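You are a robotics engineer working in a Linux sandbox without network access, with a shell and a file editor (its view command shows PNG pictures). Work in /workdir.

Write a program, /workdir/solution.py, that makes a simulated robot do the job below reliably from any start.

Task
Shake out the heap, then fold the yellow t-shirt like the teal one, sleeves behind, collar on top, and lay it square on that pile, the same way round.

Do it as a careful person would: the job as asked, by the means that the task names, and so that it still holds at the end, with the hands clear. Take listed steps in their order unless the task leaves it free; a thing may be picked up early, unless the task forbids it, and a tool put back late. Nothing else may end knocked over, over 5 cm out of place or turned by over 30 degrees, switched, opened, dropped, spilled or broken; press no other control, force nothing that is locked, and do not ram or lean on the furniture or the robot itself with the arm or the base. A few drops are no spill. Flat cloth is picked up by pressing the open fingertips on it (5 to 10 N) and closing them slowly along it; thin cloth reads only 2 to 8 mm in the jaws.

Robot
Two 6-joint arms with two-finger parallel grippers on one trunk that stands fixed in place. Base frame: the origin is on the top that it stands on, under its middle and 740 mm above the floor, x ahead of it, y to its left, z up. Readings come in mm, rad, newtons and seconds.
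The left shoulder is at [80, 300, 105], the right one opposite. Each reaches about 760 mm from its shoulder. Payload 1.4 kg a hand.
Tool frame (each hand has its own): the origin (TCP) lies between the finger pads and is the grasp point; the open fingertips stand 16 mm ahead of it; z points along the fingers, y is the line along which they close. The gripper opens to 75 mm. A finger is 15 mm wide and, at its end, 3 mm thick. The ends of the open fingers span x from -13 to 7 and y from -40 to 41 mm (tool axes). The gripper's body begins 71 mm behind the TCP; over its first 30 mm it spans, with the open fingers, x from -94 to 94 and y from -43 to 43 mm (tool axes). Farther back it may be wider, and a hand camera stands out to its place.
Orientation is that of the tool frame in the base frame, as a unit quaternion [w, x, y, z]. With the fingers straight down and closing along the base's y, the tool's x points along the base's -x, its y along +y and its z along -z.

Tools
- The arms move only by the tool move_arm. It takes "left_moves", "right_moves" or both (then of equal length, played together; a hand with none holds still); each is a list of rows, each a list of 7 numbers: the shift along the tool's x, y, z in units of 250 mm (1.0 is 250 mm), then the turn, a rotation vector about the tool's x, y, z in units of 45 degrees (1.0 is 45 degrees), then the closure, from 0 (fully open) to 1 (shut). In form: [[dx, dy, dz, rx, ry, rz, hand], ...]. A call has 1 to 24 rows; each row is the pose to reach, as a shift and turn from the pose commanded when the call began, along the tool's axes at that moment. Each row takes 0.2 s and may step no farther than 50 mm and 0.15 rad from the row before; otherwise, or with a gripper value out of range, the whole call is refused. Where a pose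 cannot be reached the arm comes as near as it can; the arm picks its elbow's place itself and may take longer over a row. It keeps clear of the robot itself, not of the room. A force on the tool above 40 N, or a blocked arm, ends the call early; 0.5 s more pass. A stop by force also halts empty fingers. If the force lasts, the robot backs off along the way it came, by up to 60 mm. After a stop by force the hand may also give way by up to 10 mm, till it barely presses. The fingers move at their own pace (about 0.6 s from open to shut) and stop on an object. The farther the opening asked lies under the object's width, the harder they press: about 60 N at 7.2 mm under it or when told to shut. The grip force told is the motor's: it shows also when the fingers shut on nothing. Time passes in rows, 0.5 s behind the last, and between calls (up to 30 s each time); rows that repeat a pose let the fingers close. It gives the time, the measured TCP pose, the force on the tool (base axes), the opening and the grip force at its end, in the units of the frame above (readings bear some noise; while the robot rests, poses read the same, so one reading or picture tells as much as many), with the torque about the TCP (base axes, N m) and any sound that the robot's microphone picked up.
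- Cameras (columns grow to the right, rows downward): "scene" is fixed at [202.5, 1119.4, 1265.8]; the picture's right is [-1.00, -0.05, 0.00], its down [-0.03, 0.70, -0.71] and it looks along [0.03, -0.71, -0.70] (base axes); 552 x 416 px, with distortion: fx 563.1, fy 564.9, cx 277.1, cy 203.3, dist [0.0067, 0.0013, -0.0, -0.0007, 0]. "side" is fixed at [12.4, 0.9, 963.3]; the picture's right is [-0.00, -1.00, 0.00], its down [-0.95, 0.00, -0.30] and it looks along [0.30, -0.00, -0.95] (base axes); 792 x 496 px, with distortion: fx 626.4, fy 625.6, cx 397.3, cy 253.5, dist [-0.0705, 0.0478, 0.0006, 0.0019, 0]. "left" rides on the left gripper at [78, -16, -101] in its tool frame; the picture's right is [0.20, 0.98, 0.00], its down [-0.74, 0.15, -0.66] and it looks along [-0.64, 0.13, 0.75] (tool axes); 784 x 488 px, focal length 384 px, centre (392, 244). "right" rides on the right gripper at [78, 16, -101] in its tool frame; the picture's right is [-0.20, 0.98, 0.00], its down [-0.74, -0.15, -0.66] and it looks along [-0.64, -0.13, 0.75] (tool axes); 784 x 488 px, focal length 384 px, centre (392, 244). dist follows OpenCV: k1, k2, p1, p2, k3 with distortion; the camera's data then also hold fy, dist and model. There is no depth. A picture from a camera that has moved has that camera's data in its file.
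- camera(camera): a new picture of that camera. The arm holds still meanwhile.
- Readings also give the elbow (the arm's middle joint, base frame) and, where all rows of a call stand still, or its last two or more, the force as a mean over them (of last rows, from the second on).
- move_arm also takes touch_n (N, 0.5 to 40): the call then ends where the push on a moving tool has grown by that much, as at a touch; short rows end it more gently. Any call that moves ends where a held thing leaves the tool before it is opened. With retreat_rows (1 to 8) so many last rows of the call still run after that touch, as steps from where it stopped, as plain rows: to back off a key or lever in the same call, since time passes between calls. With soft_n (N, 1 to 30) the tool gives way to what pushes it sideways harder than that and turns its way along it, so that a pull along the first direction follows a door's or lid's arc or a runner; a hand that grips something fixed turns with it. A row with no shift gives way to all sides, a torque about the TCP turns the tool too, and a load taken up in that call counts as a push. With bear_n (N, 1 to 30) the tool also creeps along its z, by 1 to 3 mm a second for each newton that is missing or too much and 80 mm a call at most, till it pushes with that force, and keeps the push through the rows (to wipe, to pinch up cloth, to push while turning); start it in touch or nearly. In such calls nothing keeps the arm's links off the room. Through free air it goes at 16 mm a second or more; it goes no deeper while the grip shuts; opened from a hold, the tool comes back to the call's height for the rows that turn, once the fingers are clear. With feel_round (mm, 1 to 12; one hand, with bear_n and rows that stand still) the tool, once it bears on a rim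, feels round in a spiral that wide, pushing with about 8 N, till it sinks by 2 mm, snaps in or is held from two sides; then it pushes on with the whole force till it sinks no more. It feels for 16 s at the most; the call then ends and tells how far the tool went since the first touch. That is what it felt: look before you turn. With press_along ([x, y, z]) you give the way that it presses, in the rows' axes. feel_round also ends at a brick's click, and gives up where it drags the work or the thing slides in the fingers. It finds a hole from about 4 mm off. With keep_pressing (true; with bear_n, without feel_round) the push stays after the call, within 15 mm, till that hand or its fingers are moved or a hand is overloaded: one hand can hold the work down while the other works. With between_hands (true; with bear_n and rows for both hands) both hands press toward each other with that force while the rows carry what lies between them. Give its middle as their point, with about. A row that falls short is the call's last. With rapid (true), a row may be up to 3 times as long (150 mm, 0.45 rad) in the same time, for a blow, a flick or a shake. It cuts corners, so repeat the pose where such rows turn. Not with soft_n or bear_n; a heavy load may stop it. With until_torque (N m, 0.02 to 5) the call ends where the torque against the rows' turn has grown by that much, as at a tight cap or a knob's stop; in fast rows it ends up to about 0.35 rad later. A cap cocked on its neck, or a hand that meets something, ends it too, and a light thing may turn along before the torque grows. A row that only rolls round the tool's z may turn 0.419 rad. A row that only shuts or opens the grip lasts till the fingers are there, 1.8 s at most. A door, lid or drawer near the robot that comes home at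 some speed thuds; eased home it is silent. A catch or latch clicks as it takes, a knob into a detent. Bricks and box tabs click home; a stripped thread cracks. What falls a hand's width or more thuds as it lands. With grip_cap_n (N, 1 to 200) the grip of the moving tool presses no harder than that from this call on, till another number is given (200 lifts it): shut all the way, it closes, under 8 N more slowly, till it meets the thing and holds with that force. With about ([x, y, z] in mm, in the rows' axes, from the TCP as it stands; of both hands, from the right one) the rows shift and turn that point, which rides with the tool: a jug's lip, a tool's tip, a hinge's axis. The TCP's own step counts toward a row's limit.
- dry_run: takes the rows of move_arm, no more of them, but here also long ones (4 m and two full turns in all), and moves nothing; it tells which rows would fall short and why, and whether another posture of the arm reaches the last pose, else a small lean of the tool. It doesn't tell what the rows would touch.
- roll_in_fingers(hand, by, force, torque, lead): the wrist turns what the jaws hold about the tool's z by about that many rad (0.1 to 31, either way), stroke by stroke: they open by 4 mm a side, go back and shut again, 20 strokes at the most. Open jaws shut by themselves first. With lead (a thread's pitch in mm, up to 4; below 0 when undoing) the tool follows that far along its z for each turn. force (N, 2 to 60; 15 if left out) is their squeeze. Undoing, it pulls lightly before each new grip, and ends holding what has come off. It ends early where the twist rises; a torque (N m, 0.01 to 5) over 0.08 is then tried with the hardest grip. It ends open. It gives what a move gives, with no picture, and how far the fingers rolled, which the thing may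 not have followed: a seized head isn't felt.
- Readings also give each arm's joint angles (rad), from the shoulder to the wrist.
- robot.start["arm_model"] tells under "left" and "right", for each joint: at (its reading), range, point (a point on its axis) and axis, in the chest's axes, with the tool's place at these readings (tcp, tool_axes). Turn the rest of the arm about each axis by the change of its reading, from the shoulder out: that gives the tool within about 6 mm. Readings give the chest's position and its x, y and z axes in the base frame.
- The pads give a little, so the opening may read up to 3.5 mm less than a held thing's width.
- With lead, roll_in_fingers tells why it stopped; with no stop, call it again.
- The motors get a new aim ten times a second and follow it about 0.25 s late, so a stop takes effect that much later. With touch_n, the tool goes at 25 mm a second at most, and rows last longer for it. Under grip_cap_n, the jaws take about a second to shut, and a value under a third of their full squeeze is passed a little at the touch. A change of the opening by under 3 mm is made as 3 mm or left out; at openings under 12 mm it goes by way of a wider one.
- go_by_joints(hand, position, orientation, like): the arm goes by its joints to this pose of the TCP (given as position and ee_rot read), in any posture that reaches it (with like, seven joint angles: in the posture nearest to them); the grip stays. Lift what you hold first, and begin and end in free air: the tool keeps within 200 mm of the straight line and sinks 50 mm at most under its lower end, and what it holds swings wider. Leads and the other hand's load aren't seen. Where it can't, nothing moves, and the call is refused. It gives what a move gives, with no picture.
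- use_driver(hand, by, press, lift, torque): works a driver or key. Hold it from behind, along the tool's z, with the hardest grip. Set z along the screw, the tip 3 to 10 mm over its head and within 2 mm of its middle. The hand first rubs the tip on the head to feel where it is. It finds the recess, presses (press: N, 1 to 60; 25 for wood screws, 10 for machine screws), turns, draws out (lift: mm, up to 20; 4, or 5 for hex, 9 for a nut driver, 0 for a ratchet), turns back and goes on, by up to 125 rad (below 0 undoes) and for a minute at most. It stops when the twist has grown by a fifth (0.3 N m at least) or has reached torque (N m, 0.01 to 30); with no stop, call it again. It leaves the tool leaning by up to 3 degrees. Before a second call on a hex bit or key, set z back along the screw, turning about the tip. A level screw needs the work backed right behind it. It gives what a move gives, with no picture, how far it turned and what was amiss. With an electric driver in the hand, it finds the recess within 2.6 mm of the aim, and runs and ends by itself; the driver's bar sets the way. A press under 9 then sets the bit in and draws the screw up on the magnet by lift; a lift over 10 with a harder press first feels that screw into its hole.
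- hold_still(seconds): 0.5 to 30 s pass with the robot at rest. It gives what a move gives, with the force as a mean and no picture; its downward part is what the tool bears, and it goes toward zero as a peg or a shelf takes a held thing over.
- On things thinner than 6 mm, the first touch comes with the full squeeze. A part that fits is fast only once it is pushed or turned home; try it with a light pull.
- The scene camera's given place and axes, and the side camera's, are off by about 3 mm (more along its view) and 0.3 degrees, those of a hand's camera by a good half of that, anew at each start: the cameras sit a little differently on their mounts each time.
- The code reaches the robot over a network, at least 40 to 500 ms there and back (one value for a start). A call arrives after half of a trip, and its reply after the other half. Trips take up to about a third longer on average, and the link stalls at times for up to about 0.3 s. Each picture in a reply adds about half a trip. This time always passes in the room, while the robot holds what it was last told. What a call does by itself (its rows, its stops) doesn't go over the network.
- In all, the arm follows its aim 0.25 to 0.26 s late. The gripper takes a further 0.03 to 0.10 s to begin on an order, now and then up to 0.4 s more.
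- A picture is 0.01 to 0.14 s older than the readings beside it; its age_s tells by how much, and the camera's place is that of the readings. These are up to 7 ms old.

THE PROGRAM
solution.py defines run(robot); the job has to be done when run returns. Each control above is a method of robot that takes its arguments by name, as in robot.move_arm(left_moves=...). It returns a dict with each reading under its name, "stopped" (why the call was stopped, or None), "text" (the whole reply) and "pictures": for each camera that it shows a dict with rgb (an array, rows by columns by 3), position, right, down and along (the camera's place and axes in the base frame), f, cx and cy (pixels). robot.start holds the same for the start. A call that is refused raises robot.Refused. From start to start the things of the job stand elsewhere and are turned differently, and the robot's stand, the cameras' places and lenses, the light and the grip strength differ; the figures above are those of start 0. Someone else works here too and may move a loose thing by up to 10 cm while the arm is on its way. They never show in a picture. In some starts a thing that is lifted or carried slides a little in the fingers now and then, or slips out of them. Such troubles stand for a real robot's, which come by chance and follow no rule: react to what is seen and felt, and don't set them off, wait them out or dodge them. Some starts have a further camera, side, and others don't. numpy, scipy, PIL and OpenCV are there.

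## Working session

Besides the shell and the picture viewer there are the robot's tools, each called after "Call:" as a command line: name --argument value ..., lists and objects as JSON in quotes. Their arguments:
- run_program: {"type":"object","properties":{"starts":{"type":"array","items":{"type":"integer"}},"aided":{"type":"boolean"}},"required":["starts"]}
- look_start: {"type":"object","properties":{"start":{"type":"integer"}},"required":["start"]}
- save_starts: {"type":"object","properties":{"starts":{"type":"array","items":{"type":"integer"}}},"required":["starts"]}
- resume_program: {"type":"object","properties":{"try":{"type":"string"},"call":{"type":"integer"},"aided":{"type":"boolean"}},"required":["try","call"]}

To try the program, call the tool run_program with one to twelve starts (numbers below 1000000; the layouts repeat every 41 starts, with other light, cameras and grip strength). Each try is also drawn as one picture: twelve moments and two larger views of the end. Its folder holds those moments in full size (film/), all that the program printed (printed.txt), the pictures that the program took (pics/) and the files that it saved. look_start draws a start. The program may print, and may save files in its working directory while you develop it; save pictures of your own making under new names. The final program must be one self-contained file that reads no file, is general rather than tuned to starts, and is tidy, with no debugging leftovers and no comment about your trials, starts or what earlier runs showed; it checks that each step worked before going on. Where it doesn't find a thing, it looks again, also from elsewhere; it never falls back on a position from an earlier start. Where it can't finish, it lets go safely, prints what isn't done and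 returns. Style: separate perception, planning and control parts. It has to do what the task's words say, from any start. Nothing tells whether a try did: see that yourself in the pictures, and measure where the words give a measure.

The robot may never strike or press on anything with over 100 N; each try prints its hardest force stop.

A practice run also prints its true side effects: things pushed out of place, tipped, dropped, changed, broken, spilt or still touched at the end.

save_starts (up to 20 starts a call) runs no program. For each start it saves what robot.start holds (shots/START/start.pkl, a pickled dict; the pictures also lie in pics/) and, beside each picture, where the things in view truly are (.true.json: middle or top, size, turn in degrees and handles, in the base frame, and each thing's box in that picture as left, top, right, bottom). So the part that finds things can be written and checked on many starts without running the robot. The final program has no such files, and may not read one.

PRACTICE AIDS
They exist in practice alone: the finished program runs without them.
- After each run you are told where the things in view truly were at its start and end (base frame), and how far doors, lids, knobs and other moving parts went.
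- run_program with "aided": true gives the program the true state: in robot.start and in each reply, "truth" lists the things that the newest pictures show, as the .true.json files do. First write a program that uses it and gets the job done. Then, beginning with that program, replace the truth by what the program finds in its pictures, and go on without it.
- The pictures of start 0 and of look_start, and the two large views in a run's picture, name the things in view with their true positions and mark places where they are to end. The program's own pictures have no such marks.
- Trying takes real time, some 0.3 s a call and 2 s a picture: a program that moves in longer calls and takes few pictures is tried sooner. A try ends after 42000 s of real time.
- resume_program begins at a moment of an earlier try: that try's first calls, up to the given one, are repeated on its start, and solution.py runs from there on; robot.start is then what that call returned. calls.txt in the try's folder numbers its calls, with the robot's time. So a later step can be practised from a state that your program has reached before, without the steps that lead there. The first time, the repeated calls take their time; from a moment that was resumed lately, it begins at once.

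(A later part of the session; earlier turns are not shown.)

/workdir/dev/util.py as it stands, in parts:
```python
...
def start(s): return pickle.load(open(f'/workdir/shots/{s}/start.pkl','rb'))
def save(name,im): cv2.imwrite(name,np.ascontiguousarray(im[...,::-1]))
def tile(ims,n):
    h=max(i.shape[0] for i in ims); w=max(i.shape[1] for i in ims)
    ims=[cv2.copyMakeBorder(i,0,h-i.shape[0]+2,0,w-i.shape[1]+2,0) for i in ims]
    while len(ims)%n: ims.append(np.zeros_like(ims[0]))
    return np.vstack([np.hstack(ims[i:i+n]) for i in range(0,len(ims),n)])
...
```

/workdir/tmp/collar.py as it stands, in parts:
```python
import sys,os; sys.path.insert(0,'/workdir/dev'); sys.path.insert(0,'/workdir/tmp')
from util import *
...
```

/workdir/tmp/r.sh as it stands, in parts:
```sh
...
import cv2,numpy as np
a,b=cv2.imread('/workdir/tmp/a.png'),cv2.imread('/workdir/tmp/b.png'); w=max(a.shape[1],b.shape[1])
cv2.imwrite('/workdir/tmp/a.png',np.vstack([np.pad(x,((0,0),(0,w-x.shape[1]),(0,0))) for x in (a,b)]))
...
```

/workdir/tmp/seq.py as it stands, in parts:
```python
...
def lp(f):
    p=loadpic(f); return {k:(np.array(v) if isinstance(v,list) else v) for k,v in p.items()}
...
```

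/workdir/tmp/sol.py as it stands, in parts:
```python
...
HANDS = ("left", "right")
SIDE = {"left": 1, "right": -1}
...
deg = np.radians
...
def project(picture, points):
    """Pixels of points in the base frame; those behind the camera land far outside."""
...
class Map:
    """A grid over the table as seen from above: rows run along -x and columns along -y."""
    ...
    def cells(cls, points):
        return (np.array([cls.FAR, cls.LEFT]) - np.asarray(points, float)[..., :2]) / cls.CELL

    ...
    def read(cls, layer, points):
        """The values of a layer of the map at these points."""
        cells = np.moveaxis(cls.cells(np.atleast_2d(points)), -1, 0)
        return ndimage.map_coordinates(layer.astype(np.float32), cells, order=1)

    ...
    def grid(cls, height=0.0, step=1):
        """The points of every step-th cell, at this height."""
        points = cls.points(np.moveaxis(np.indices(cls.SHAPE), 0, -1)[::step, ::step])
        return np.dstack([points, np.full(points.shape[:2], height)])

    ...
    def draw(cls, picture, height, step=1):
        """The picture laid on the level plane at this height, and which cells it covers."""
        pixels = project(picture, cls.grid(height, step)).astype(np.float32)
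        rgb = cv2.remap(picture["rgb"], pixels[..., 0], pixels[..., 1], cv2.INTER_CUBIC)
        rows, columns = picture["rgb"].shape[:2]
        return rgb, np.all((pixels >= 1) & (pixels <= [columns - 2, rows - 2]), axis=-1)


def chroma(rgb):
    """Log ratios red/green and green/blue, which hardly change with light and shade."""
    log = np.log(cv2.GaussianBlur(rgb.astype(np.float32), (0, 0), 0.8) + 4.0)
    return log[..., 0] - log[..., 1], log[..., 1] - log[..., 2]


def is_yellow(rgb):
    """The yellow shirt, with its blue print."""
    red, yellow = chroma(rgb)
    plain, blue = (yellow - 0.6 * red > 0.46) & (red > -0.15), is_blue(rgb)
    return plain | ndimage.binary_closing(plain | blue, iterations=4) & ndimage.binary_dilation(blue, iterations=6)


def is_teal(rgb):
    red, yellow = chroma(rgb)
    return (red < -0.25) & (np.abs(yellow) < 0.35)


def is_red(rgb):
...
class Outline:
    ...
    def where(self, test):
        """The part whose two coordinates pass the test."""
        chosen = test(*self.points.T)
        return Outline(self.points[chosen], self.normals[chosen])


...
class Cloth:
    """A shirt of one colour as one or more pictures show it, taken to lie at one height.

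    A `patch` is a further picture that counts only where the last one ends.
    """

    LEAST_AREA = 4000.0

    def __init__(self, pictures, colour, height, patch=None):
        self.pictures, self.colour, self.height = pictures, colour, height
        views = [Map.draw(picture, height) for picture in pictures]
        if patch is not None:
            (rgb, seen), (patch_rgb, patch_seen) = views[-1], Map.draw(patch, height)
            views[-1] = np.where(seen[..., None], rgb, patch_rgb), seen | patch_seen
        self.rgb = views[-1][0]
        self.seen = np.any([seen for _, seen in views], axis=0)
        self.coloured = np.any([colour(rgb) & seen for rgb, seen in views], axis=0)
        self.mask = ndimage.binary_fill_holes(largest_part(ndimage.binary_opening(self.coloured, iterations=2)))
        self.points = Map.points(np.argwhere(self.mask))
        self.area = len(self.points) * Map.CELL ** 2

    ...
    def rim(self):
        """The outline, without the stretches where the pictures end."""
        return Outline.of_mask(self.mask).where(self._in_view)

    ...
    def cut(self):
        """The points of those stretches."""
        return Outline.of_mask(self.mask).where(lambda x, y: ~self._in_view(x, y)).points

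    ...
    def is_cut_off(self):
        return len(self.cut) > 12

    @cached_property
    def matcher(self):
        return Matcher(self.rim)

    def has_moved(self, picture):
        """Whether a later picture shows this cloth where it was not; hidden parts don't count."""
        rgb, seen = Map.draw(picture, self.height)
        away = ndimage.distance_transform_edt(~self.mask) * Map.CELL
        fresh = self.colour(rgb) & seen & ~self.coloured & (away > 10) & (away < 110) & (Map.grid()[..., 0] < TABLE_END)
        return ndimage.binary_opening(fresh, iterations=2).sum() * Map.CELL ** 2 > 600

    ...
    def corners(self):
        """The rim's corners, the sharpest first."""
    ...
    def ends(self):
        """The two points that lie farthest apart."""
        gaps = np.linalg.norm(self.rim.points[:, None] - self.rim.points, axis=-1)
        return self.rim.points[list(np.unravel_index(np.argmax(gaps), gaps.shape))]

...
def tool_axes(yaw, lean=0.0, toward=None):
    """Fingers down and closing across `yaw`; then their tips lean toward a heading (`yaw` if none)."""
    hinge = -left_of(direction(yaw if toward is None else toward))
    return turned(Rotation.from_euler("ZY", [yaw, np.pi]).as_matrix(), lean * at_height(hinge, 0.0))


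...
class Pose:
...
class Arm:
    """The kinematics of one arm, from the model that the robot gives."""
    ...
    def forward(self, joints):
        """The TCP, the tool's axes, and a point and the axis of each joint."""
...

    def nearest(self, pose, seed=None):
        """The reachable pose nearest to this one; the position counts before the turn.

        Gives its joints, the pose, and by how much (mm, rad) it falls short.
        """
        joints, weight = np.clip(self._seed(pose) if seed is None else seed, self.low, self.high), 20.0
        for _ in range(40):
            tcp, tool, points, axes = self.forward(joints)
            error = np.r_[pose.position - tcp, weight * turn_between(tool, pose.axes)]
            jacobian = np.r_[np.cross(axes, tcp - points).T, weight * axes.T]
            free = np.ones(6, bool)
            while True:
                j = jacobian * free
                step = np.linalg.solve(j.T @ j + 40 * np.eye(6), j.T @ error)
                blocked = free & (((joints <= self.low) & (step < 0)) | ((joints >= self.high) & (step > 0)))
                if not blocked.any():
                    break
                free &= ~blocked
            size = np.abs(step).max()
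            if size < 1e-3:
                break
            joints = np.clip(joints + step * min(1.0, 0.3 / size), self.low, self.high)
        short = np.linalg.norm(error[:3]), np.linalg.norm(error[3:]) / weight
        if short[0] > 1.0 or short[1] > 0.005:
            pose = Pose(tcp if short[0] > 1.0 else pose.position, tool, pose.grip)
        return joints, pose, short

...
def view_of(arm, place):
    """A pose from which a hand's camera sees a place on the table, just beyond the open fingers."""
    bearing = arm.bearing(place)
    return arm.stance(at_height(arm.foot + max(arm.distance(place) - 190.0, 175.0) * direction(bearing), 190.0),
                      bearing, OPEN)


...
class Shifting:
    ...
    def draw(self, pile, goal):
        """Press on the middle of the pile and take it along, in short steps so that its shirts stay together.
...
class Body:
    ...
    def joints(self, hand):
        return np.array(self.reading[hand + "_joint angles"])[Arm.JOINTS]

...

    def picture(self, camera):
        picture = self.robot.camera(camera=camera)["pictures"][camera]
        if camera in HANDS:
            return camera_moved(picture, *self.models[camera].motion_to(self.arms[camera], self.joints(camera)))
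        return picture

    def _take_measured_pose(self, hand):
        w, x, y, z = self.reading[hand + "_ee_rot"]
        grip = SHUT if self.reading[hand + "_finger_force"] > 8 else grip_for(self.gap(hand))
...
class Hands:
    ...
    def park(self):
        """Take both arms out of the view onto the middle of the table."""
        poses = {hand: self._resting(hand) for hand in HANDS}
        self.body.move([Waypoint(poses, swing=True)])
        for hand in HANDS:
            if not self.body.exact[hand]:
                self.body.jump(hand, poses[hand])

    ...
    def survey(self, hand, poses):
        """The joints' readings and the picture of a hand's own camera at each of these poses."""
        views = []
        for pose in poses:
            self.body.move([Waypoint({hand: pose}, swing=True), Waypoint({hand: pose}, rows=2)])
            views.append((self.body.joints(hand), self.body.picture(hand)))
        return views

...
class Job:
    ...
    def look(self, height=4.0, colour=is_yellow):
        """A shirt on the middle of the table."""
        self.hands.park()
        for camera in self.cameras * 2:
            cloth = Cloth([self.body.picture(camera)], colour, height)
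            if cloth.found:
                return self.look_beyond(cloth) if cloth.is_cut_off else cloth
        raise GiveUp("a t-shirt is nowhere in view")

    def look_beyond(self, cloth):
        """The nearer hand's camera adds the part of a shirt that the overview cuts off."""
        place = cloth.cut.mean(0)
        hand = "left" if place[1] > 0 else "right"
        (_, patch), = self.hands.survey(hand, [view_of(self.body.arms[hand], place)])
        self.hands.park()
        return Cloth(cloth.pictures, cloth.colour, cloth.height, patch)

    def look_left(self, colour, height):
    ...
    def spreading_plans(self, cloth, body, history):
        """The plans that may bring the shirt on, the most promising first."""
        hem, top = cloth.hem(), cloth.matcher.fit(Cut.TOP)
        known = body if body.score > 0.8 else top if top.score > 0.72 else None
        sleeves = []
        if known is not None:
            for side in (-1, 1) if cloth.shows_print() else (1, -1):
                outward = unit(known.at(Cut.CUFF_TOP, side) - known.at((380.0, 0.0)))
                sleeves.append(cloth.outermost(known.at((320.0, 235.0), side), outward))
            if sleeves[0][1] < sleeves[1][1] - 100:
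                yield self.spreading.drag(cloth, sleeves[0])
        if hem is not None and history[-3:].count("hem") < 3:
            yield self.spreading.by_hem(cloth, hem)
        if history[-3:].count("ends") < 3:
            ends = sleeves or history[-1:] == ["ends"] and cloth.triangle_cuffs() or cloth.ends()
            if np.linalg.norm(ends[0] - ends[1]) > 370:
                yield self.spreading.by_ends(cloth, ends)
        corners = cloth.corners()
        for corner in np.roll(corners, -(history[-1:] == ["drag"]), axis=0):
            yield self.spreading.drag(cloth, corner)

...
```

Call:
run_program --starts '[26,8,17,887195,77777,954050,1001,6,21,4,82,654321]' --aided true

```text
start 26: the program ran to its end; ended at 444 s after 176 calls; force stops 0; side effects: none; picture: runs/076_start26/film.png
truly, at the start (base frame, mm): yellow t-shirt middle [333.0, -221.0, 32.0], its own corners (two of the hem, then the upper outer ends) [[254.0, -225.0, 1.0], [326.0, -216.0, 1.0], [382.0, -319.0, 1.0], [278.0, -144.0, 1.0]], the middle of its top edge [417.0, -243.0, 5.0], 20% lying open; folded teal t-shirt middle [335.0, 362.0, 31.0], turned 101.0 degrees; folded red t-shirt middle [336.0, 353.0, 10.0], turned 99.0 degrees
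truly, at the end (base frame, mm): yellow t-shirt middle [294.0, -22.0, 8.0], its own corners (two of the hem, then the upper outer ends) [[198.0, -268.0, 11.0], [409.0, -61.0, 15.0], [172.0, 204.0, 16.0], [495.0, -113.0, 10.0]], the middle of its top edge [359.0, 112.0, 2.0], 55% lying open; folded teal t-shirt middle [335.0, 362.0, 31.0], turned 101.0 degrees; folded red t-shirt middle [336.0, 353.0, 10.0], turned 99.0 degrees
Not done: the yellow t-shirt is not shaken out (the shirt doesn't come to lie flat).

start 8: the program ran to its end; ended at 479 s after 180 calls; force stops 0; side effects: none; picture: runs/076_start8/film.png
truly, at the start (base frame, mm): yellow t-shirt middle [333.0, -221.0, 32.0], its own corners (two of the hem, then the upper outer ends) [[254.0, -225.0, 1.0], [326.0, -216.0, 1.0], [382.0, -319.0, 1.0], [278.0, -144.0, 1.0]], the middle of its top edge [417.0, -243.0, 5.0], 20% lying open; folded teal t-shirt middle [300.0, 417.0, 31.0], turned 68.0 degrees; folded red t-shirt middle [301.0, 409.0, 10.0], turned 66.0 degrees
truly, at the end (base frame, mm): yellow t-shirt middle [290.0, -45.0, 7.0], its own corners (two of the hem, then the upper outer ends) [[178.0, 194.0, 6.0], [376.0, 5.0, 1.0], [213.0, -286.0, 6.0], [496.0, 39.0, 9.0]], the middle of its top edge [366.0, -186.0, 2.0], 59% lying open; folded teal t-shirt middle [300.0, 417.0, 31.0], turned 68.0 degrees; folded red t-shirt middle [301.0, 409.0, 10.0], turned 66.0 degrees
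Not done: the yellow t-shirt is not shaken out (the shirt doesn't come to lie flat).

start 17: the program ran to its end; ended at 708 s after 332 calls; force stops 0; side effects: none; picture: runs/076_start17/film.png
truly, at the start (base frame, mm): yellow t-shirt middle [333.0, -121.0, 32.0], its own corners (two of the hem, then the upper outer ends) [[254.0, -125.0, 1.0], [326.0, -116.0, 1.0], [382.0, -219.0, 1.0], [278.0, -44.0, 1.0]], the middle of its top edge [417.0, -143.0, 5.0], 20% lying open; folded red t-shirt middle [214.0, 533.0, 10.0], turned 67.0 degrees; folded teal t-shirt middle [213.0, 540.0, 31.0], turned 70.0 degrees
truly, at the end (base frame, mm): yellow t-shirt middle [249.0, 549.0, 53.0], its own corners (two of the hem, then the upper outer ends) [[153.0, 517.0, 49.0], [184.0, 646.0, 46.0], [194.0, 574.0, 56.0], [205.0, 576.0, 52.0]], the middle of its top edge [135.0, 582.0, 43.0], 29% lying open; folded teal t-shirt middle [230.0, 541.0, 31.0], turned 76.0 degrees; folded red t-shirt middle [228.0, 540.0, 10.0], turned 73.0 degrees; linen press cord middle [-246.0, 508.0, 134.0]
The yellow t-shirt lies folded on the pile.

start 887195: the program ran to its end; ended at 450 s after 166 calls; force stops 0; side effects: none; picture: runs/076_start887195/film.png
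truly, at the start (base frame, mm): yellow t-shirt middle [333.0, -121.0, 32.0], its own corners (two of the hem, then the upper outer ends) [[254.0, -125.0, 1.0], [326.0, -116.0, 1.0], [382.0, -219.0, 1.0], [278.0, -44.0, 1.0]], the middle of its top edge [417.0, -143.0, 5.0], 20% lying open; folded red t-shirt middle [204.0, 522.0, 10.0], turned 101.0 degrees; folded teal t-shirt middle [203.0, 531.0, 31.0], turned 104.0 degrees
truly, at the end (base frame, mm): yellow t-shirt middle [371.0, -1.0, 4.0], its own corners (two of the hem, then the upper outer ends) [[137.0, -148.0, 6.0], [158.0, 139.0, 13.0], [502.0, 172.0, 8.0], [484.0, -171.0, 23.0]], the middle of its top edge [561.0, -6.0, -19.0], 91% lying open; folded teal t-shirt middle [203.0, 531.0, 31.0], turned 104.0 degrees; folded red t-shirt middle [204.0, 522.0, 10.0], turned 101.0 degrees; linen press plug middle [-172.0, 600.0, 220.0], turned -90.0 degrees; iron cord middle [-226.0, 650.0, 176.0]; linen press cord middle [-246.0, 508.0, 134.0]
Not done: the yellow t-shirt is not shaken out (the shirt doesn't come to lie flat).

start 77777: the program ran to its end; ended at 246 s after 112 calls; force stops 0; side effects: none; picture: runs/076_start77777/film.png
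truly, at the start (base frame, mm): yellow t-shirt middle [327.0, -139.0, 32.0], its own corners (two of the hem, then the upper outer ends) [[406.0, -135.0, 1.0], [334.0, -144.0, 1.0], [278.0, -41.0, 1.0], [382.0, -216.0, 1.0]], the middle of its top edge [243.0, -117.0, 5.0], 21% lying open; folded teal t-shirt middle [245.0, 495.0, 31.0], turned 94.0 degrees; folded red t-shirt middle [244.0, 490.0, 10.0], turned 91.0 degrees
truly, at the end (base frame, mm): yellow t-shirt middle [353.0, 12.0, 8.0], its own corners (two of the hem, then the upper outer ends) [[136.0, -23.0, 15.0], [147.0, 10.0, 13.0], [454.0, 123.0, 26.0], [483.0, 17.0, 15.0]], the middle of its top edge [550.0, 1.0, -13.0], 55% lying open
Not done: the yellow t-shirt is not folded (the attempts are used up).

start 954050: the program ran to its end; ended at 345 s after 141 calls; force stops 0; side effects: none; picture: runs/076_start954050/film.png
truly, at the start (base frame, mm): yellow t-shirt middle [327.0, -239.0, 32.0], its own corners (two of the hem, then the upper outer ends) [[406.0, -235.0, 1.0], [334.0, -244.0, 1.0], [278.0, -141.0, 1.0], [382.0, -316.0, 1.0]], the middle of its top edge [243.0, -217.0, 5.0], 21% lying open; folded teal t-shirt middle [287.0, 423.0, 31.0], turned 71.0 degrees; folded red t-shirt middle [289.0, 417.0, 10.0], turned 69.0 degrees
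truly, at the end (base frame, mm): yellow t-shirt middle [378.0, 5.0, 2.0], its own corners (two of the hem, then the upper outer ends) [[158.0, -156.0, 9.0], [150.0, 151.0, 16.0], [500.0, 184.0, 25.0], [499.0, -168.0, 18.0]], the middle of its top edge [552.0, 8.0, -35.0], 92% lying open; folded teal t-shirt middle [287.0, 423.0, 31.0], turned 71.0 degrees; folded red t-shirt middle [289.0, 417.0, 10.0], turned 69.0 degrees
Not done: the yellow t-shirt is not shaken out (the shirt doesn't come to lie flat).

start 1001: the program ran to its end; ended at 233 s after 113 calls; force stops 0; side effects: none; picture: runs/076_start1001/film.png
truly, at the start (base frame, mm): yellow t-shirt middle [333.0, -121.0, 32.0], its own corners (two of the hem, then the upper outer ends) [[254.0, -125.0, 1.0], [326.0, -116.0, 1.0], [382.0, -219.0, 1.0], [278.0, -44.0, 1.0]], the middle of its top edge [417.0, -143.0, 5.0], 20% lying open; folded red t-shirt middle [214.0, 533.0, 10.0], turned 67.0 degrees; folded teal t-shirt middle [213.0, 540.0, 31.0], turned 70.0 degrees
truly, at the end (base frame, mm): yellow t-shirt middle [289.0, -21.0, 6.0], its own corners (two of the hem, then the upper outer ends) [[478.0, 151.0, 8.0], [501.0, -164.0, 5.0], [190.0, -259.0, 24.0], [178.0, 171.0, 10.0]], the middle of its top edge [285.0, -41.0, 26.0], 74% lying open; folded teal t-shirt middle [213.0, 540.0, 31.0], turned 70.0 degrees; folded red t-shirt middle [214.0, 533.0, 10.0], turned 67.0 degrees; linen press cord middle [-246.0, 508.0, 134.0]
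Not done: the yellow t-shirt is not shaken out (the shirt doesn't come to lie flat).

start 6: the program ran to its end; ended at 261 s after 123 calls; force stops 0; side effects: none; picture: runs/076_start6/film.png
truly, at the start (base frame, mm): yellow t-shirt middle [327.0, -239.0, 32.0], its own corners (two of the hem, then the upper outer ends) [[406.0, -235.0, 1.0], [334.0, -244.0, 1.0], [278.0, -141.0, 1.0], [382.0, -316.0, 1.0]], the middle of its top edge [243.0, -217.0, 5.0], 21% lying open; folded teal t-shirt middle [324.0, 461.0, 31.0], turned 88.0 degrees; folded red t-shirt middle [326.0, 460.0, 10.0], turned 86.0 degrees
truly, at the end (base frame, mm): yellow t-shirt middle [319.0, -37.0, 6.0], its own corners (two of the hem, then the upper outer ends) [[171.0, -232.0, 11.0], [403.0, -93.0, 18.0], [196.0, 195.0, 14.0], [523.0, -152.0, 8.0]], the middle of its top edge [430.0, 94.0, 2.0], 67% lying open; folded teal t-shirt middle [324.0, 461.0, 31.0], turned 88.0 degrees; folded red t-shirt middle [326.0, 460.0, 10.0], turned 86.0 degrees; linen press plug middle [-172.0, 500.0, 220.0], turned -90.0 degrees; iron plug middle [-172.0, 500.0, 340.0], turned -90.0 degrees
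Not done: the yellow t-shirt is not shaken out (the shirt doesn't come to lie flat).

start 21: the program ran to its end; ended at 644 s after 316 calls; force stops 0; side effects: none; picture: runs/076_start21/film.png
truly, at the start (base frame, mm): yellow t-shirt middle [327.0, -239.0, 32.0], its own corners (two of the hem, then the upper outer ends) [[406.0, -235.0, 1.0], [334.0, -244.0, 1.0], [278.0, -141.0, 1.0], [382.0, -316.0, 1.0]], the middle of its top edge [243.0, -217.0, 5.0], 21% lying open; folded teal t-shirt middle [287.0, 423.0, 31.0], turned 71.0 degrees; folded red t-shirt middle [289.0, 417.0, 10.0], turned 69.0 degrees
truly, at the end (base frame, mm): yellow t-shirt middle [301.0, 425.0, 54.0], its own corners (two of the hem, then the upper outer ends) [[182.0, 392.0, 46.0], [247.0, 506.0, 51.0], [286.0, 509.0, 58.0], [262.0, 439.0, 62.0]], the middle of its top edge [186.0, 447.0, 43.0], 28% lying open; folded teal t-shirt middle [290.0, 430.0, 31.0], turned 74.0 degrees; folded red t-shirt middle [290.0, 424.0, 10.0], turned 71.0 degrees
The yellow t-shirt lies folded on the pile.

start 4: the program ran to its end; ended at 579 s after 269 calls; force stops 0; side effects: none; picture: runs/076_start4/film.png
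truly, at the start (base frame, mm): yellow t-shirt middle [327.0, -239.0, 32.0], its own corners (two of the hem, then the upper outer ends) [[406.0, -235.0, 1.0], [334.0, -244.0, 1.0], [278.0, -141.0, 1.0], [382.0, -316.0, 1.0]], the middle of its top edge [243.0, -217.0, 5.0], 21% lying open; folded teal t-shirt middle [299.0, 368.0, 31.0], turned 82.0 degrees; folded red t-shirt middle [301.0, 370.0, 10.0], turned 79.0 degrees
truly, at the end (base frame, mm): yellow t-shirt middle [314.0, 359.0, 54.0], its own corners (two of the hem, then the upper outer ends) [[199.0, 306.0, 50.0], [218.0, 410.0, 48.0], [278.0, 360.0, 56.0], [279.0, 368.0, 56.0]], the middle of its top edge [204.0, 356.0, 43.0], 26% lying open; folded teal t-shirt middle [306.0, 365.0, 31.0], turned 85.0 degrees; folded red t-shirt middle [307.0, 366.0, 10.0], turned 84.0 degrees
The yellow t-shirt lies folded on the pile.

start 82: the program ran to its end; ended at 158 s after 91 calls; force stops 0; side effects: none; picture: runs/076_start82/film.png
truly, at the start (base frame, mm): yellow t-shirt middle [327.0, -139.0, 32.0], its own corners (two of the hem, then the upper outer ends) [[406.0, -135.0, 1.0], [334.0, -144.0, 1.0], [278.0, -41.0, 1.0], [382.0, -216.0, 1.0]], the middle of its top edge [243.0, -117.0, 5.0], 21% lying open; folded teal t-shirt middle [245.0, 495.0, 31.0], turned 94.0 degrees; folded red t-shirt middle [244.0, 490.0, 10.0], turned 91.0 degrees
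truly, at the end (base frame, mm): yellow t-shirt middle [327.0, -139.0, 32.0], its own corners (two of the hem, then the upper outer ends) [[406.0, -135.0, 1.0], [334.0, -144.0, 1.0], [278.0, -41.0, 1.0], [382.0, -216.0, 1.0]], the middle of its top edge [243.0, -117.0, 5.0], 21% lying open; folded teal t-shirt middle [245.0, 495.0, 31.0], turned 94.0 degrees; folded red t-shirt middle [244.0, 490.0, 10.0], turned 91.0 degrees; linen press plug middle [-172.0, 600.0, 220.0], turned -90.0 degrees; iron cord middle [-226.0, 650.0, 176.0]; linen press cord middle [-246.0, 508.0, 134.0]
Not done: the yellow t-shirt is not shaken out (the shirt doesn't come to lie flat).

start 654321: the program ran to its end; ended at 307 s after 148 calls; force stops 0; side effects: none; picture: runs/076_start654321/film.png
truly, at the start (base frame, mm): yellow t-shirt middle [327.0, -139.0, 32.0], its own corners (two of the hem, then the upper outer ends) [[406.0, -135.0, 1.0], [334.0, -144.0, 1.0], [278.0, -41.0, 1.0], [382.0, -216.0, 1.0]], the middle of its top edge [243.0, -117.0, 5.0], 21% lying open; folded teal t-shirt middle [244.0, 514.0, 31.0], turned 95.0 degrees; folded red t-shirt middle [243.0, 508.0, 10.0], turned 92.0 degrees
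truly, at the end (base frame, mm): yellow t-shirt middle [354.0, -60.0, 18.0], its own corners (two of the hem, then the upper outer ends) [[421.0, 34.0, 2.0], [341.0, 56.0, 2.0], [267.0, -213.0, 6.0], [462.0, -195.0, 9.0]], the middle of its top edge [413.0, -155.0, 3.0], 40% lying open; folded teal t-shirt middle [244.0, 514.0, 31.0], turned 95.0 degrees; folded red t-shirt middle [243.0, 508.0, 10.0], turned 92.0 degrees
Not done: the yellow t-shirt is not shaken out (the shirt doesn't come to lie flat).
```

```bash
cd /workdir && cat src/*.py > solution.py && for d in runs/076_*; do echo -n "$(basename $d): "; grep -E "^(PLAN|NEAT|BEYOND|BACK|MOVED|CAL|pinch False|follow False)" $d/log.txt | awk '{ if ($1=="PLAN") printf "%s ", $2; else if ($1=="BEYOND") printf "B(%s>%s) ", $2,$NF; else printf "[%s %s] ", $1,$2 }'; echo; done
```

```text
076_start1001: [CAL 0.7] [CAL 0.94] drag ends ends hem [MOVED ] hem [MOVED ] hem [MOVED ] ends [MOVED ] hem [MOVED ] hem [MOVED ] hem [MOVED ] 
076_start17: [CAL 0.92] [CAL 0.9] B(29>0) drag [pinch False] B(29>0) drag B(74>0) ends B(41>0) ends B(48>0) hem B(80>0) hem B(82>0) B(82>0) corner sleeve B(72>0) corner sleeve B(52>0) half B(52>0) fetch lay press pat [NEAT True] [BACK True] 
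076_start21: [CAL 0.83] [CAL 0.83] drag ends ends hem hem corner sleeve corner sleeve half fetch lay press pat [NEAT True] [BACK True] 
076_start26: [CAL 0.86] [CAL 0.89] B(27>0) drag [pinch False] B(25>0) drag B(71>0) ends B(52>0) ends B(82>0) hem B(109>0) hem B(102>0) hem B(101>0) ends B(52>0) ends B(84>0) ends 
076_start4: [CAL 0.86] [CAL 0.86] drag ends ends hem hem corner sleeve corner sleeve half fetch lay press pat [NEAT True] [BACK True] 
076_start6: [CAL 0.87] [CAL 0.82] drag ends ends [MOVED ] ends [MOVED ] drag ends drag ends ends [MOVED ] ends [MOVED ] 
076_start654321: [CAL 0.67] [CAL 0.73] drag drag [pinch False] drag [pinch False] drag [pinch False] drag [pinch False] drag [pinch False] drag [pinch False] drag [pinch False] drag [pinch False] drag [pinch False] 
076_start77777: [CAL 0.64] [CAL 0.89] drag [follow False] ends B(83>0) hem B(99>0) B(99>0) corner sleeve B(88>0) corner sleeve B(57>0) 
076_start8: [CAL 0.89] [CAL 0.87] B(34>0) drag [pinch False] B(33>0) drag B(58>0) ends B(35>0) ends B(73>0) hem B(91>0) ends B(46>0) ends B(86>0) ends B(47>0) drag B(79>0) ends 
076_start82: [CAL 0.91] [CAL 0.93] drag [MOVED ] drag [MOVED ] drag [MOVED ] drag [MOVED ] drag [MOVED ] drag [MOVED ] drag [MOVED ] drag [MOVED ] drag [MOVED ] drag [MOVED ] 
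076_start887195: [CAL 0.87] [CAL 0.91] drag B(46>0) ends B(69>0) ends B(77>0) hem B(97>0) hem B(93>0) hem B(88>0) ends ends B(74>0) hem B(87>0) hem 
076_start954050: [CAL 0.88] [CAL 0.91] drag ends [MOVED ] ends [MOVED ] ends [MOVED ] drag ends ends B(15>0) drag ends B(13>0) hem 
```

```bash
cd /workdir && cmp solution.py <(cat src/*.py) && diff -r src old/src_075 && echo "solution.py = clean version of run 075" && python3 - <<'E'
import sys; sys.path.insert(0,'/workdir/dev')
from util import *
ims=[]
for s,ks in ((26,(3,4,5,6,7)),(8,(4,5,6)),(887195,(3,4,5,6,9)),(77777,(3,5,6)),(1001,(3,4)),(954050,(1,4,9)),(6,(2,4,8)),(82,(0,)),(654321,(0,1,2))):
    F=sorted(glob.glob(f'/workdir/runs/076_start{s}/look_*.png'))
    for k in ks:
        f=F[min(k,len(F)-1)]
        im=cv2.imread(f)[...,::-1][0:400,270:750]
        im=cv2.resize(np.ascontiguousarray(im),None,fx=0.46,fy=0.46,interpolation=cv2.INTER_AREA); cv2.putText(im,f'{s} {k}',(2,12),0,0.4,(255,0,255),1,cv2.LINE_AA); ims.append(im)
save('/workdir/tmp/b.png',tile(ims,7))
E
for s in 26 8 887195; do grep "fit BODY" runs/076_start$s/log.txt | tr '\n' ';'; echo; done; grep -E "^box|^fit" runs/076_start77777/log.txt | tail -4
```

```text
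solution.py = clean version of run 075
fit BODY 0.22 [464.6, -197.1] 151;fit BODY 0.23 [463.5, -196.4] 151;fit BODY 0.27 [415.6, -15.3] -145;fit BODY 0.39 [356.9, -179.6] 99;fit BODY 0.7 [468.0, -7.0] -175;fit BODY 0.79 [138.1, -5.7] 0;fit BODY 0.77 [144.5, -0.4] 1;fit BODY 0.79 [139.0, -0.5] 0;fit BODY 0.48 [91.1, -192.7] 45;fit BODY 0.65 [507.4, -40.0] 179;
fit BODY 0.18 [313.7, -131.1] -110;fit BODY 0.22 [418.9, -315.3] 167;fit BODY 0.28 [421.9, -13.2] -141;fit BODY 0.39 [337.8, -140.2] 91;fit BODY 0.64 [479.7, -12.2] -176;fit BODY 0.71 [136.7, 14.2] -2;fit BODY 0.49 [99.2, -189.9] 47;fit BODY 0.67 [305.0, 106.6] -83;fit BODY 0.46 [101.9, -213.4] 47;fit BODY 0.33 [180.0, 41.5] -57;
fit BODY 0.22 [416.7, -51.3] -102;fit BODY 0.32 [455.5, -41.0] -140;fit BODY 0.43 [93.6, -162.7] 34;fit BODY 0.64 [509.1, -46.2] -179;fit BODY 0.79 [134.0, -9.1] 3;fit BODY 0.8 [136.2, -9.7] 4;fit BODY 0.78 [138.6, 2.4] 1;fit BODY 0.48 [85.1, -193.6] 48;fit BODY 0.72 [515.0, -28.4] 171;fit BODY 0.78 [140.3, -7.5] 0;
fit BODY 0.81 [144.4, -10.1] 4
fit BODY 0.81 [144.4, -10.2] 4
fit RIGHT 0.82 [134.4, -7.3] 3
box mid [342.0, 4.0] up 4 L 422 W 187 over 47 [163, 174, 186, 235, 217]
```

View /workdir/tmp/b.png

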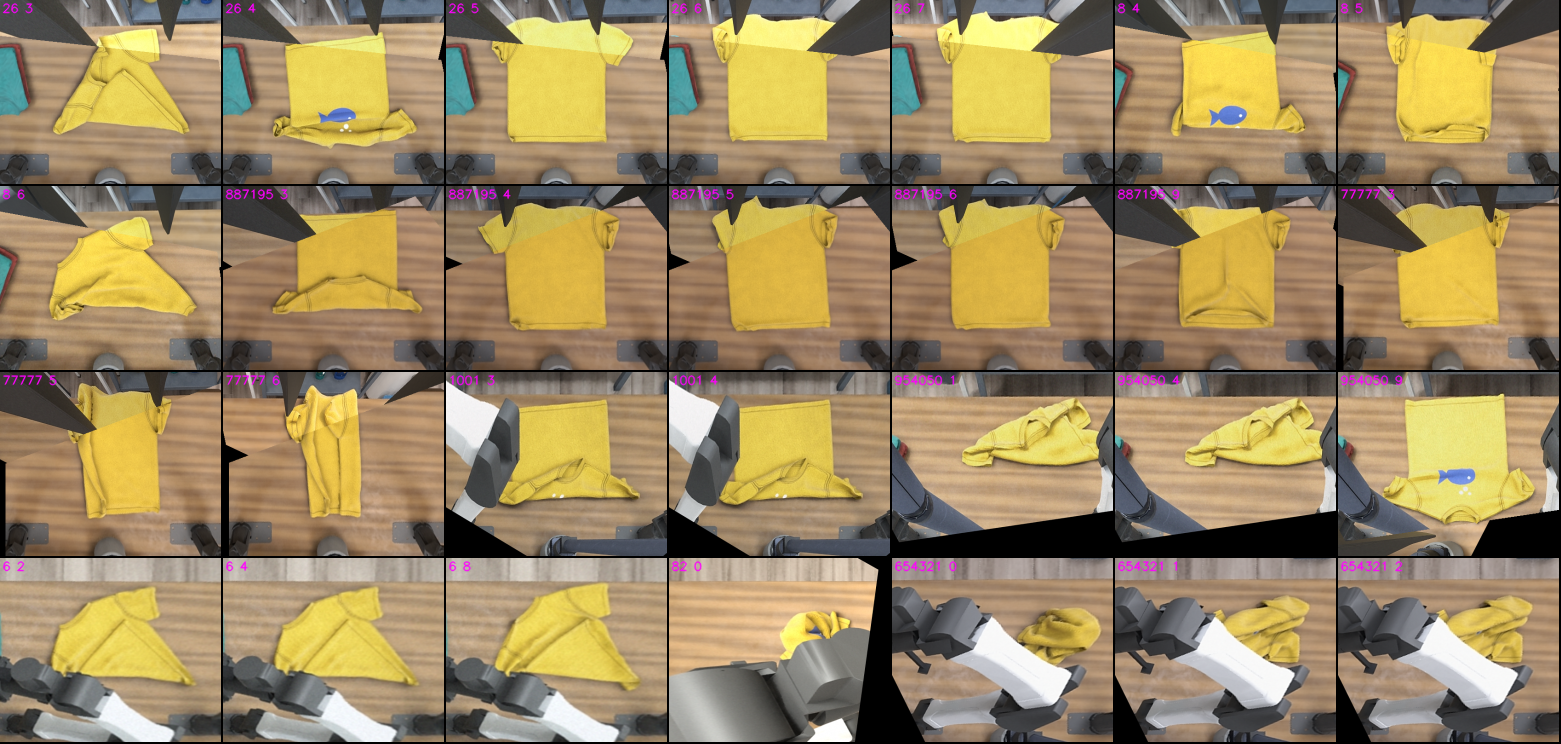

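```bash
cd /workdir && ls runs/076_start26/pics | sed -n 1,60p | tr '\n' ' '; cat runs/076_start26/pics/$(ls runs/076_start26/pics | grep right.json | tail -1) | head -c 900; echo; cat > tmp/hull.py <<'E'
import sys; sys.path.insert(0,'/workdir/tmp')
from seq import *
def balls(arm,joints):
    tcp,tool,points,_=arm.forward(joints)
    spine=[*points[1:4],tcp-110*tool[:,2],tcp-30*tool[:,2]]
    return [(p,70.) for a,b in zip(spine,spine[1:]) for p in np.linspace(a,b,6)]
ims=[]
for n in (1001,954050,6,82,654321,4):
    s=start(n); f=sorted(glob.glob(f'runs/076_start{n}/pics/*_scene.png'))[3]; p=lp(f); im=p['rgb'].copy()
    for h in sol.HANDS:
        a=sol.Arm(s['arm_model'][h],np.array(s['chest position'])); sd=sol.SIDE[h]
        j=a.nearest(sol.Pose(np.array([190.0, sd * 540.0, 230.0]), sol.tool_axes(sd * sol.deg(62), sol.deg(30))))[0]
        if n==6: print(a.forward(j)[2].round(),a.forward(j)[0].round())
        for c,r in balls(a,j):
            q=sol.project(p,c[None])[0]; cv2.circle(im,tuple(map(int,q)),int(r*p['f']/((c-p['position'])@p['along'])),(255,0,255),1)
    ims.append(cv2.resize(im,(500,377)))
for h,n in (('left',77777),('right',26),('left',887195)):
    f=sorted(glob.glob(f'runs/076_start{n}/pics/*_{h}.png'))[-1]; im=lp(f)['rgb']; ims.append(cv2.resize(im,(500,311)))
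save('tmp/a.png',tile(ims,3))
E
python3 tmp/hull.py
```

```text
000_left.json 000_left.png 000_right.json 000_right.png 000_scene.json 000_scene.png 000_side.json 000_side.png 004_scene.json 004_scene.png 008_left.json 008_left.png 010_left.json 010_left.png 013_left.json 013_left.png 017_left.json 017_left.png 021_scene.json 021_scene.png 025_right.json 025_right.png 027_right.json 027_right.png 030_right.json 030_right.png 034_right.json 034_right.png 038_scene.json 038_scene.png 040_right.json 040_right.png 044_scene.json 044_scene.png 057_scene.json 057_scene.png 059_right.json 059_right.png 065_scene.json 065_scene.png 074_scene.json 074_scene.png 076_right.json 076_right.png 080_scene.json 080_scene.png 092_scene.json 092_scene.png 094_right.json 094_right.png 099_scene.json 099_scene.png 111_scene.json 111_scene.png 113_right.json 113_right.png 118_scene.json 118_scene.png 127_scene.json 127_scene.png {"position": [197.4, -183.8, 275.1], "right": [-0.3541, 0.9338, 0.0516], "down": [0.6199, 0.193, 0.7607], "along": [0.7003, 0.3012, -0.6471], "f": 383.7, "cx": 392.0, "cy": 244.0, "age_s": 0.114}
[[ 60. 300.  64.]
 [ 69. 318. 105.]
 [ 40. 264. 362.]
 [151. 468. 460.]
 [185. 530. 416.]
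 [177. 516. 366.]] [190. 540. 230.]
[[  60. -300.   64.]
 [  69. -317.  105.]
 [  40. -264.  362.]
 [ 151. -468.  460.]
 [ 185. -530.  416.]
 [ 177. -516.  366.]] [ 190. -540.  230.]
```

View /workdir/tmp/a.png

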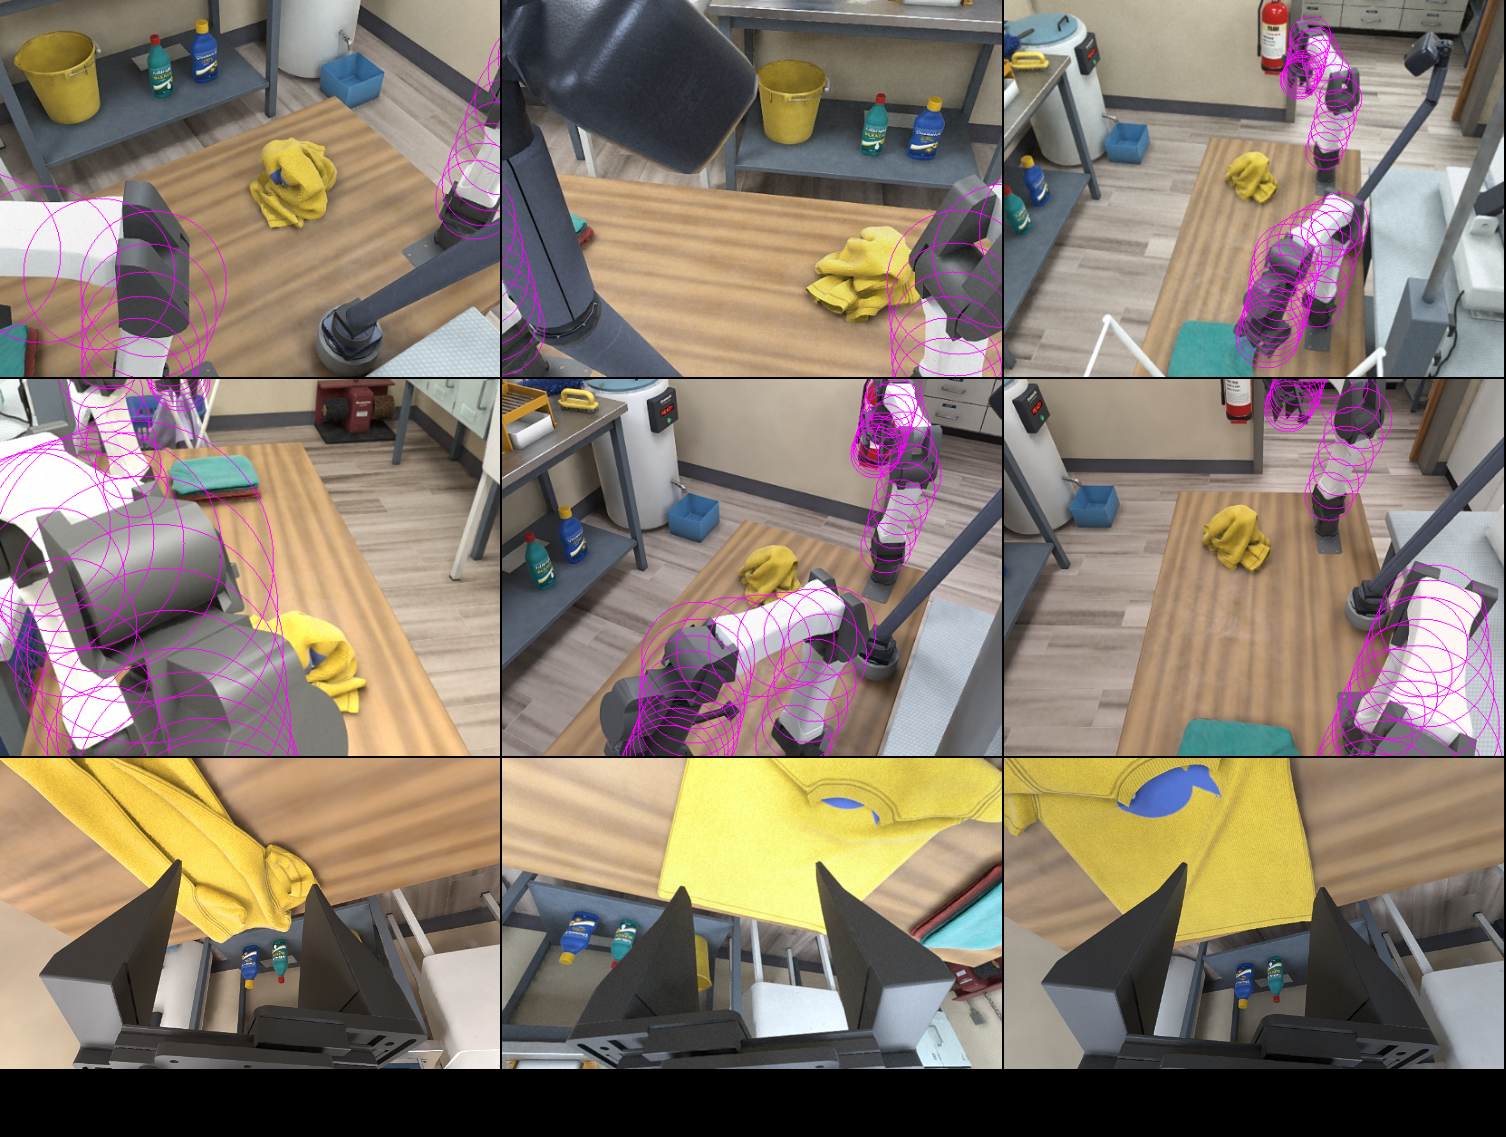

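```bash
cd /workdir && python3 - <<'E'
def sub(f,a,b):
    s=open(f).read(); assert s.count(a)==1,(f,a); open(f,'w').write(s.replace(a,b))
sub('src/10_vision.py','''        return rgb, np.all((pixels >= 1) & (pixels <= [columns - 2, rows - 2]), axis=-1)
''','''        return rgb, np.all((pixels >= 1) & (pixels <= [columns - 2, rows - 2]), axis=-1)

    @classmethod
    def draw_near(cls, picture, height):
        """The same for a hand's camera, without its black fingers and without the far parts, which are inexact."""
        rgb, covered = cls.draw(picture, height)
        covered &= np.linalg.norm(cls.grid(height) - picture["position"], axis=-1) < 1.7 * picture["position"][2]
        brightness = rgb.max(-1)
        fingers = ndimage.binary_opening(brightness < 0.45 * np.median(brightness[covered]), iterations=2)
        return rgb, covered & ~ndimage.binary_dilation(fingers, iterations=3)

    @classmethod
    def behind_arms(cls, picture, height, radius=92.0):
        """The cells that the arms may hide, if the picture comes with points along them."""
        rays, hidden = cls.grid(height) - picture["position"], np.zeros(cls.SHAPE, bool)
        rays /= np.linalg.norm(rays, axis=-1, keepdims=True)
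        for point in picture.get("arms", ()):
            offset = point - picture["position"]
            hidden |= rays @ offset > np.sqrt(max(offset @ offset - radius ** 2, 0.0))
        return hidden
''')
sub('src/15_shirt.py','''    A `patch` is a further picture that counts only where the last one ends.
''','''    `patches` are pictures of the hands' cameras; each counts only where those before it show nothing.
''')
sub('src/15_shirt.py','''height, patch=None):
        self.pictures, self.colour, self.height = pictures, colour, height
        views = [Map.draw(picture, height) for picture in pictures]
        if patch is not None:
            (rgb, seen), (patch_rgb, patch_seen) = views[-1], Map.draw(patch, height)
            views[-1] = np.where(seen[..., None], rgb, patch_rgb), seen | patch_seen
        self.rgb = views[-1][0]
        self.seen = np.any([seen for _, seen in views], axis=0)
        self.coloured = np.any([colour(rgb) & seen for rgb, seen in views], axis=0)
''','''height, patches=()):
        self.pictures, self.colour, self.height = pictures, colour, height
        self.seen, self.coloured, self.patched = np.zeros((3, *Map.SHAPE), bool)
        for picture in pictures:
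            self.rgb, covered = Map.draw(picture, height)
            self.coloured |= covered & colour(self.rgb)
            self.seen |= covered & ~Map.behind_arms(picture, height) | self.coloured
        for patch in patches:
            rgb, covered = Map.draw_near(patch, height)
            new = covered & ~self.seen
            self.rgb[new], self.coloured[new] = rgb[new], colour(rgb)[new]
            self.seen[new] = self.patched[new] = True
''')
sub('src/15_shirt.py','''        """The outline, without the stretches where the pictures end."""''','''        """The outline, without the stretches where the view ends."""''')
sub('src/15_shirt.py','''        return len(self.cut) > 12
''','''        return len(self.cut) > 12

    @property
    def middle_of_cut(self):
        return self.cut[np.argmin(np.linalg.norm(self.cut - self.cut.mean(0), axis=1))]
''')
sub('src/15_shirt.py','''        rgb, seen = Map.draw(picture, self.height)
        away =''','''        rgb, seen = Map.draw(picture, self.height)[0], self.seen & ~self.patched
        away =''')
sub('src/20_arms.py','''    def nearest(self, pose, seed=None):''','''    def spine(self, joints):
        """Points along the arm, from the shoulder to the TCP."""
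        tcp, _, points, _ = self.forward(joints)
        return np.linspace(points[1:], [*points[2:], tcp], 4).reshape(-1, 3)

    def nearest(self, pose, seed=None):''')
sub('src/40_control.py','''    def picture(self, camera):
''','''    def picture(self, camera):
        """A hand's picture comes with the camera's true place; that of the low scene camera, with the arms' places."""
''')
sub('src/40_control.py','''self.joints(camera)))
        return picture
''','''self.joints(camera)))
        if camera == "scene":
            return dict(picture, arms=np.vstack([self.arms[hand].spine(self.joints(hand)) for hand in HANDS]))
        return picture
''')
sub('src/50_job.py','''            cloth = Cloth([self.body.picture(camera)], colour, height)
            if cloth.found:
                return self.look_beyond(cloth) if cloth.is_cut_off else cloth
''','''            cloth = self.look_beyond(Cloth([self.body.picture(camera)], colour, height))
            if cloth.found:
                return cloth
''')
sub('src/50_job.py','''        """The nearer hand's camera adds the part of a shirt that the overview cuts off."""
        place = cloth.cut.mean(0)
        hand = "left" if place[1] > 0 else "right"
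        (_, patch), = self.hands.survey(hand, [view_of(self.body.arms[hand], place)])
        self.hands.park()
        return Cloth(cloth.pictures, cloth.colour, cloth.height, patch)
''','''        """The hands' cameras add, part by part, what the overview doesn't show of a shirt."""
        patches = []
        for quarter in product((260.0, 430.0), (-170.0, 170.0)):
            if cloth.found and not cloth.is_cut_off:
                break
            place = cloth.middle_of_cut if cloth.found else quarter
            hand = "left" if place[1] > 0 else "right"
            patches += [picture for _, picture in self.hands.survey(hand, [view_of(self.body.arms[hand], place)])]
            self.hands.park()
            cloth = Cloth(cloth.pictures, cloth.colour, cloth.height, patches)
        return cloth
''')
sub('src/50_job.py','''        corners = cloth.corners()
        for corner in np.roll(corners, -(history[-1:] == ["drag"]), axis=0):
''','''        drags_in_a_row = len(list(takewhile(lambda name: name == "drag", reversed(history))))
        for corner in np.roll(cloth.corners(), -((drags_in_a_row + 1) // 2), axis=0):
''')
E
cat src/*.py > tmp/sol.py; awk 'length>120' tmp/sol.py; cat old/src_075/*.py > tmp/sol_old.py
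cat > tmp/pt.py <<'E'
import sys,time; sys.path.insert(0,'/workdir/tmp')
from seq import *
import sol_old
ims=[]
def show(c,name):
    im=c.rgb.copy(); im[~c.seen]=im[~c.seen]//2+[0,0,90]
    for q in sol.Map.cells(c.cut): cv2.circle(im,(int(q[1]),int(q[0])),3,(255,0,0),-1)
    im=cv2.resize(np.ascontiguousarray(im[:,270:750]),None,fx=0.52,fy=0.52,interpolation=cv2.INTER_AREA); cv2.putText(im,f'{name} cut {len(c.cut)}',(2,200),0,0.4,(255,255,255),1,cv2.LINE_AA); ims.append(im)
for n in (1001,954050,6,82,654321,4):
    s=start(n); f=sorted(glob.glob(f'runs/076_start{n}/pics/*_scene.png'))[7]; p=lp(f); P=[]
    for h in sol.HANDS:
        a=sol.Arm(s['arm_model'][h],np.array(s['chest position'])); sd=sol.SIDE[h]
        P.append(a.spine(a.nearest(sol.Pose(np.array([190.0, sd * 540.0, 230.0]), sol.tool_axes(sd * sol.deg(62), sol.deg(30))))[0]))
    t=time.time(); c=sol.Cloth([dict(p,arms=np.vstack(P))],sol.is_yellow,4.); show(c,n)
print('time',time.time()-t)
for d,cam in (('076_start26','scene'),('076_start77777','scene'),('076_start887195','scene'),('074_start38','side'),('074_start5','side'),('074_start41024','side')):
    F=sorted(glob.glob(f'runs/{d}/pics/*.png')); pairs=[(a,b) for a,b in zip(F[14:],F[15:]) if cam in a and ('left' in b or 'right' in b)]
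    for a,b in (pairs[:2]+pairs[4:5] if cam=='side' else pairs[2:5]):
        c=sol.Cloth([lp(a)],sol.is_yellow,4.,[lp(b)]); show(c,d[9:])
        if cam=='side':
            o,n_=sol_old.Cloth([lp(a)],sol_old.is_yellow,4.),sol.Cloth([lp(a)],sol.is_yellow,4.); assert (o.mask==n_.mask).all() and (o.seen==n_.seen).all()
save('tmp/a.png',tile(ims,6))
E
python3 tmp/pt.py
```

```text
time 0.14724969863891602
```

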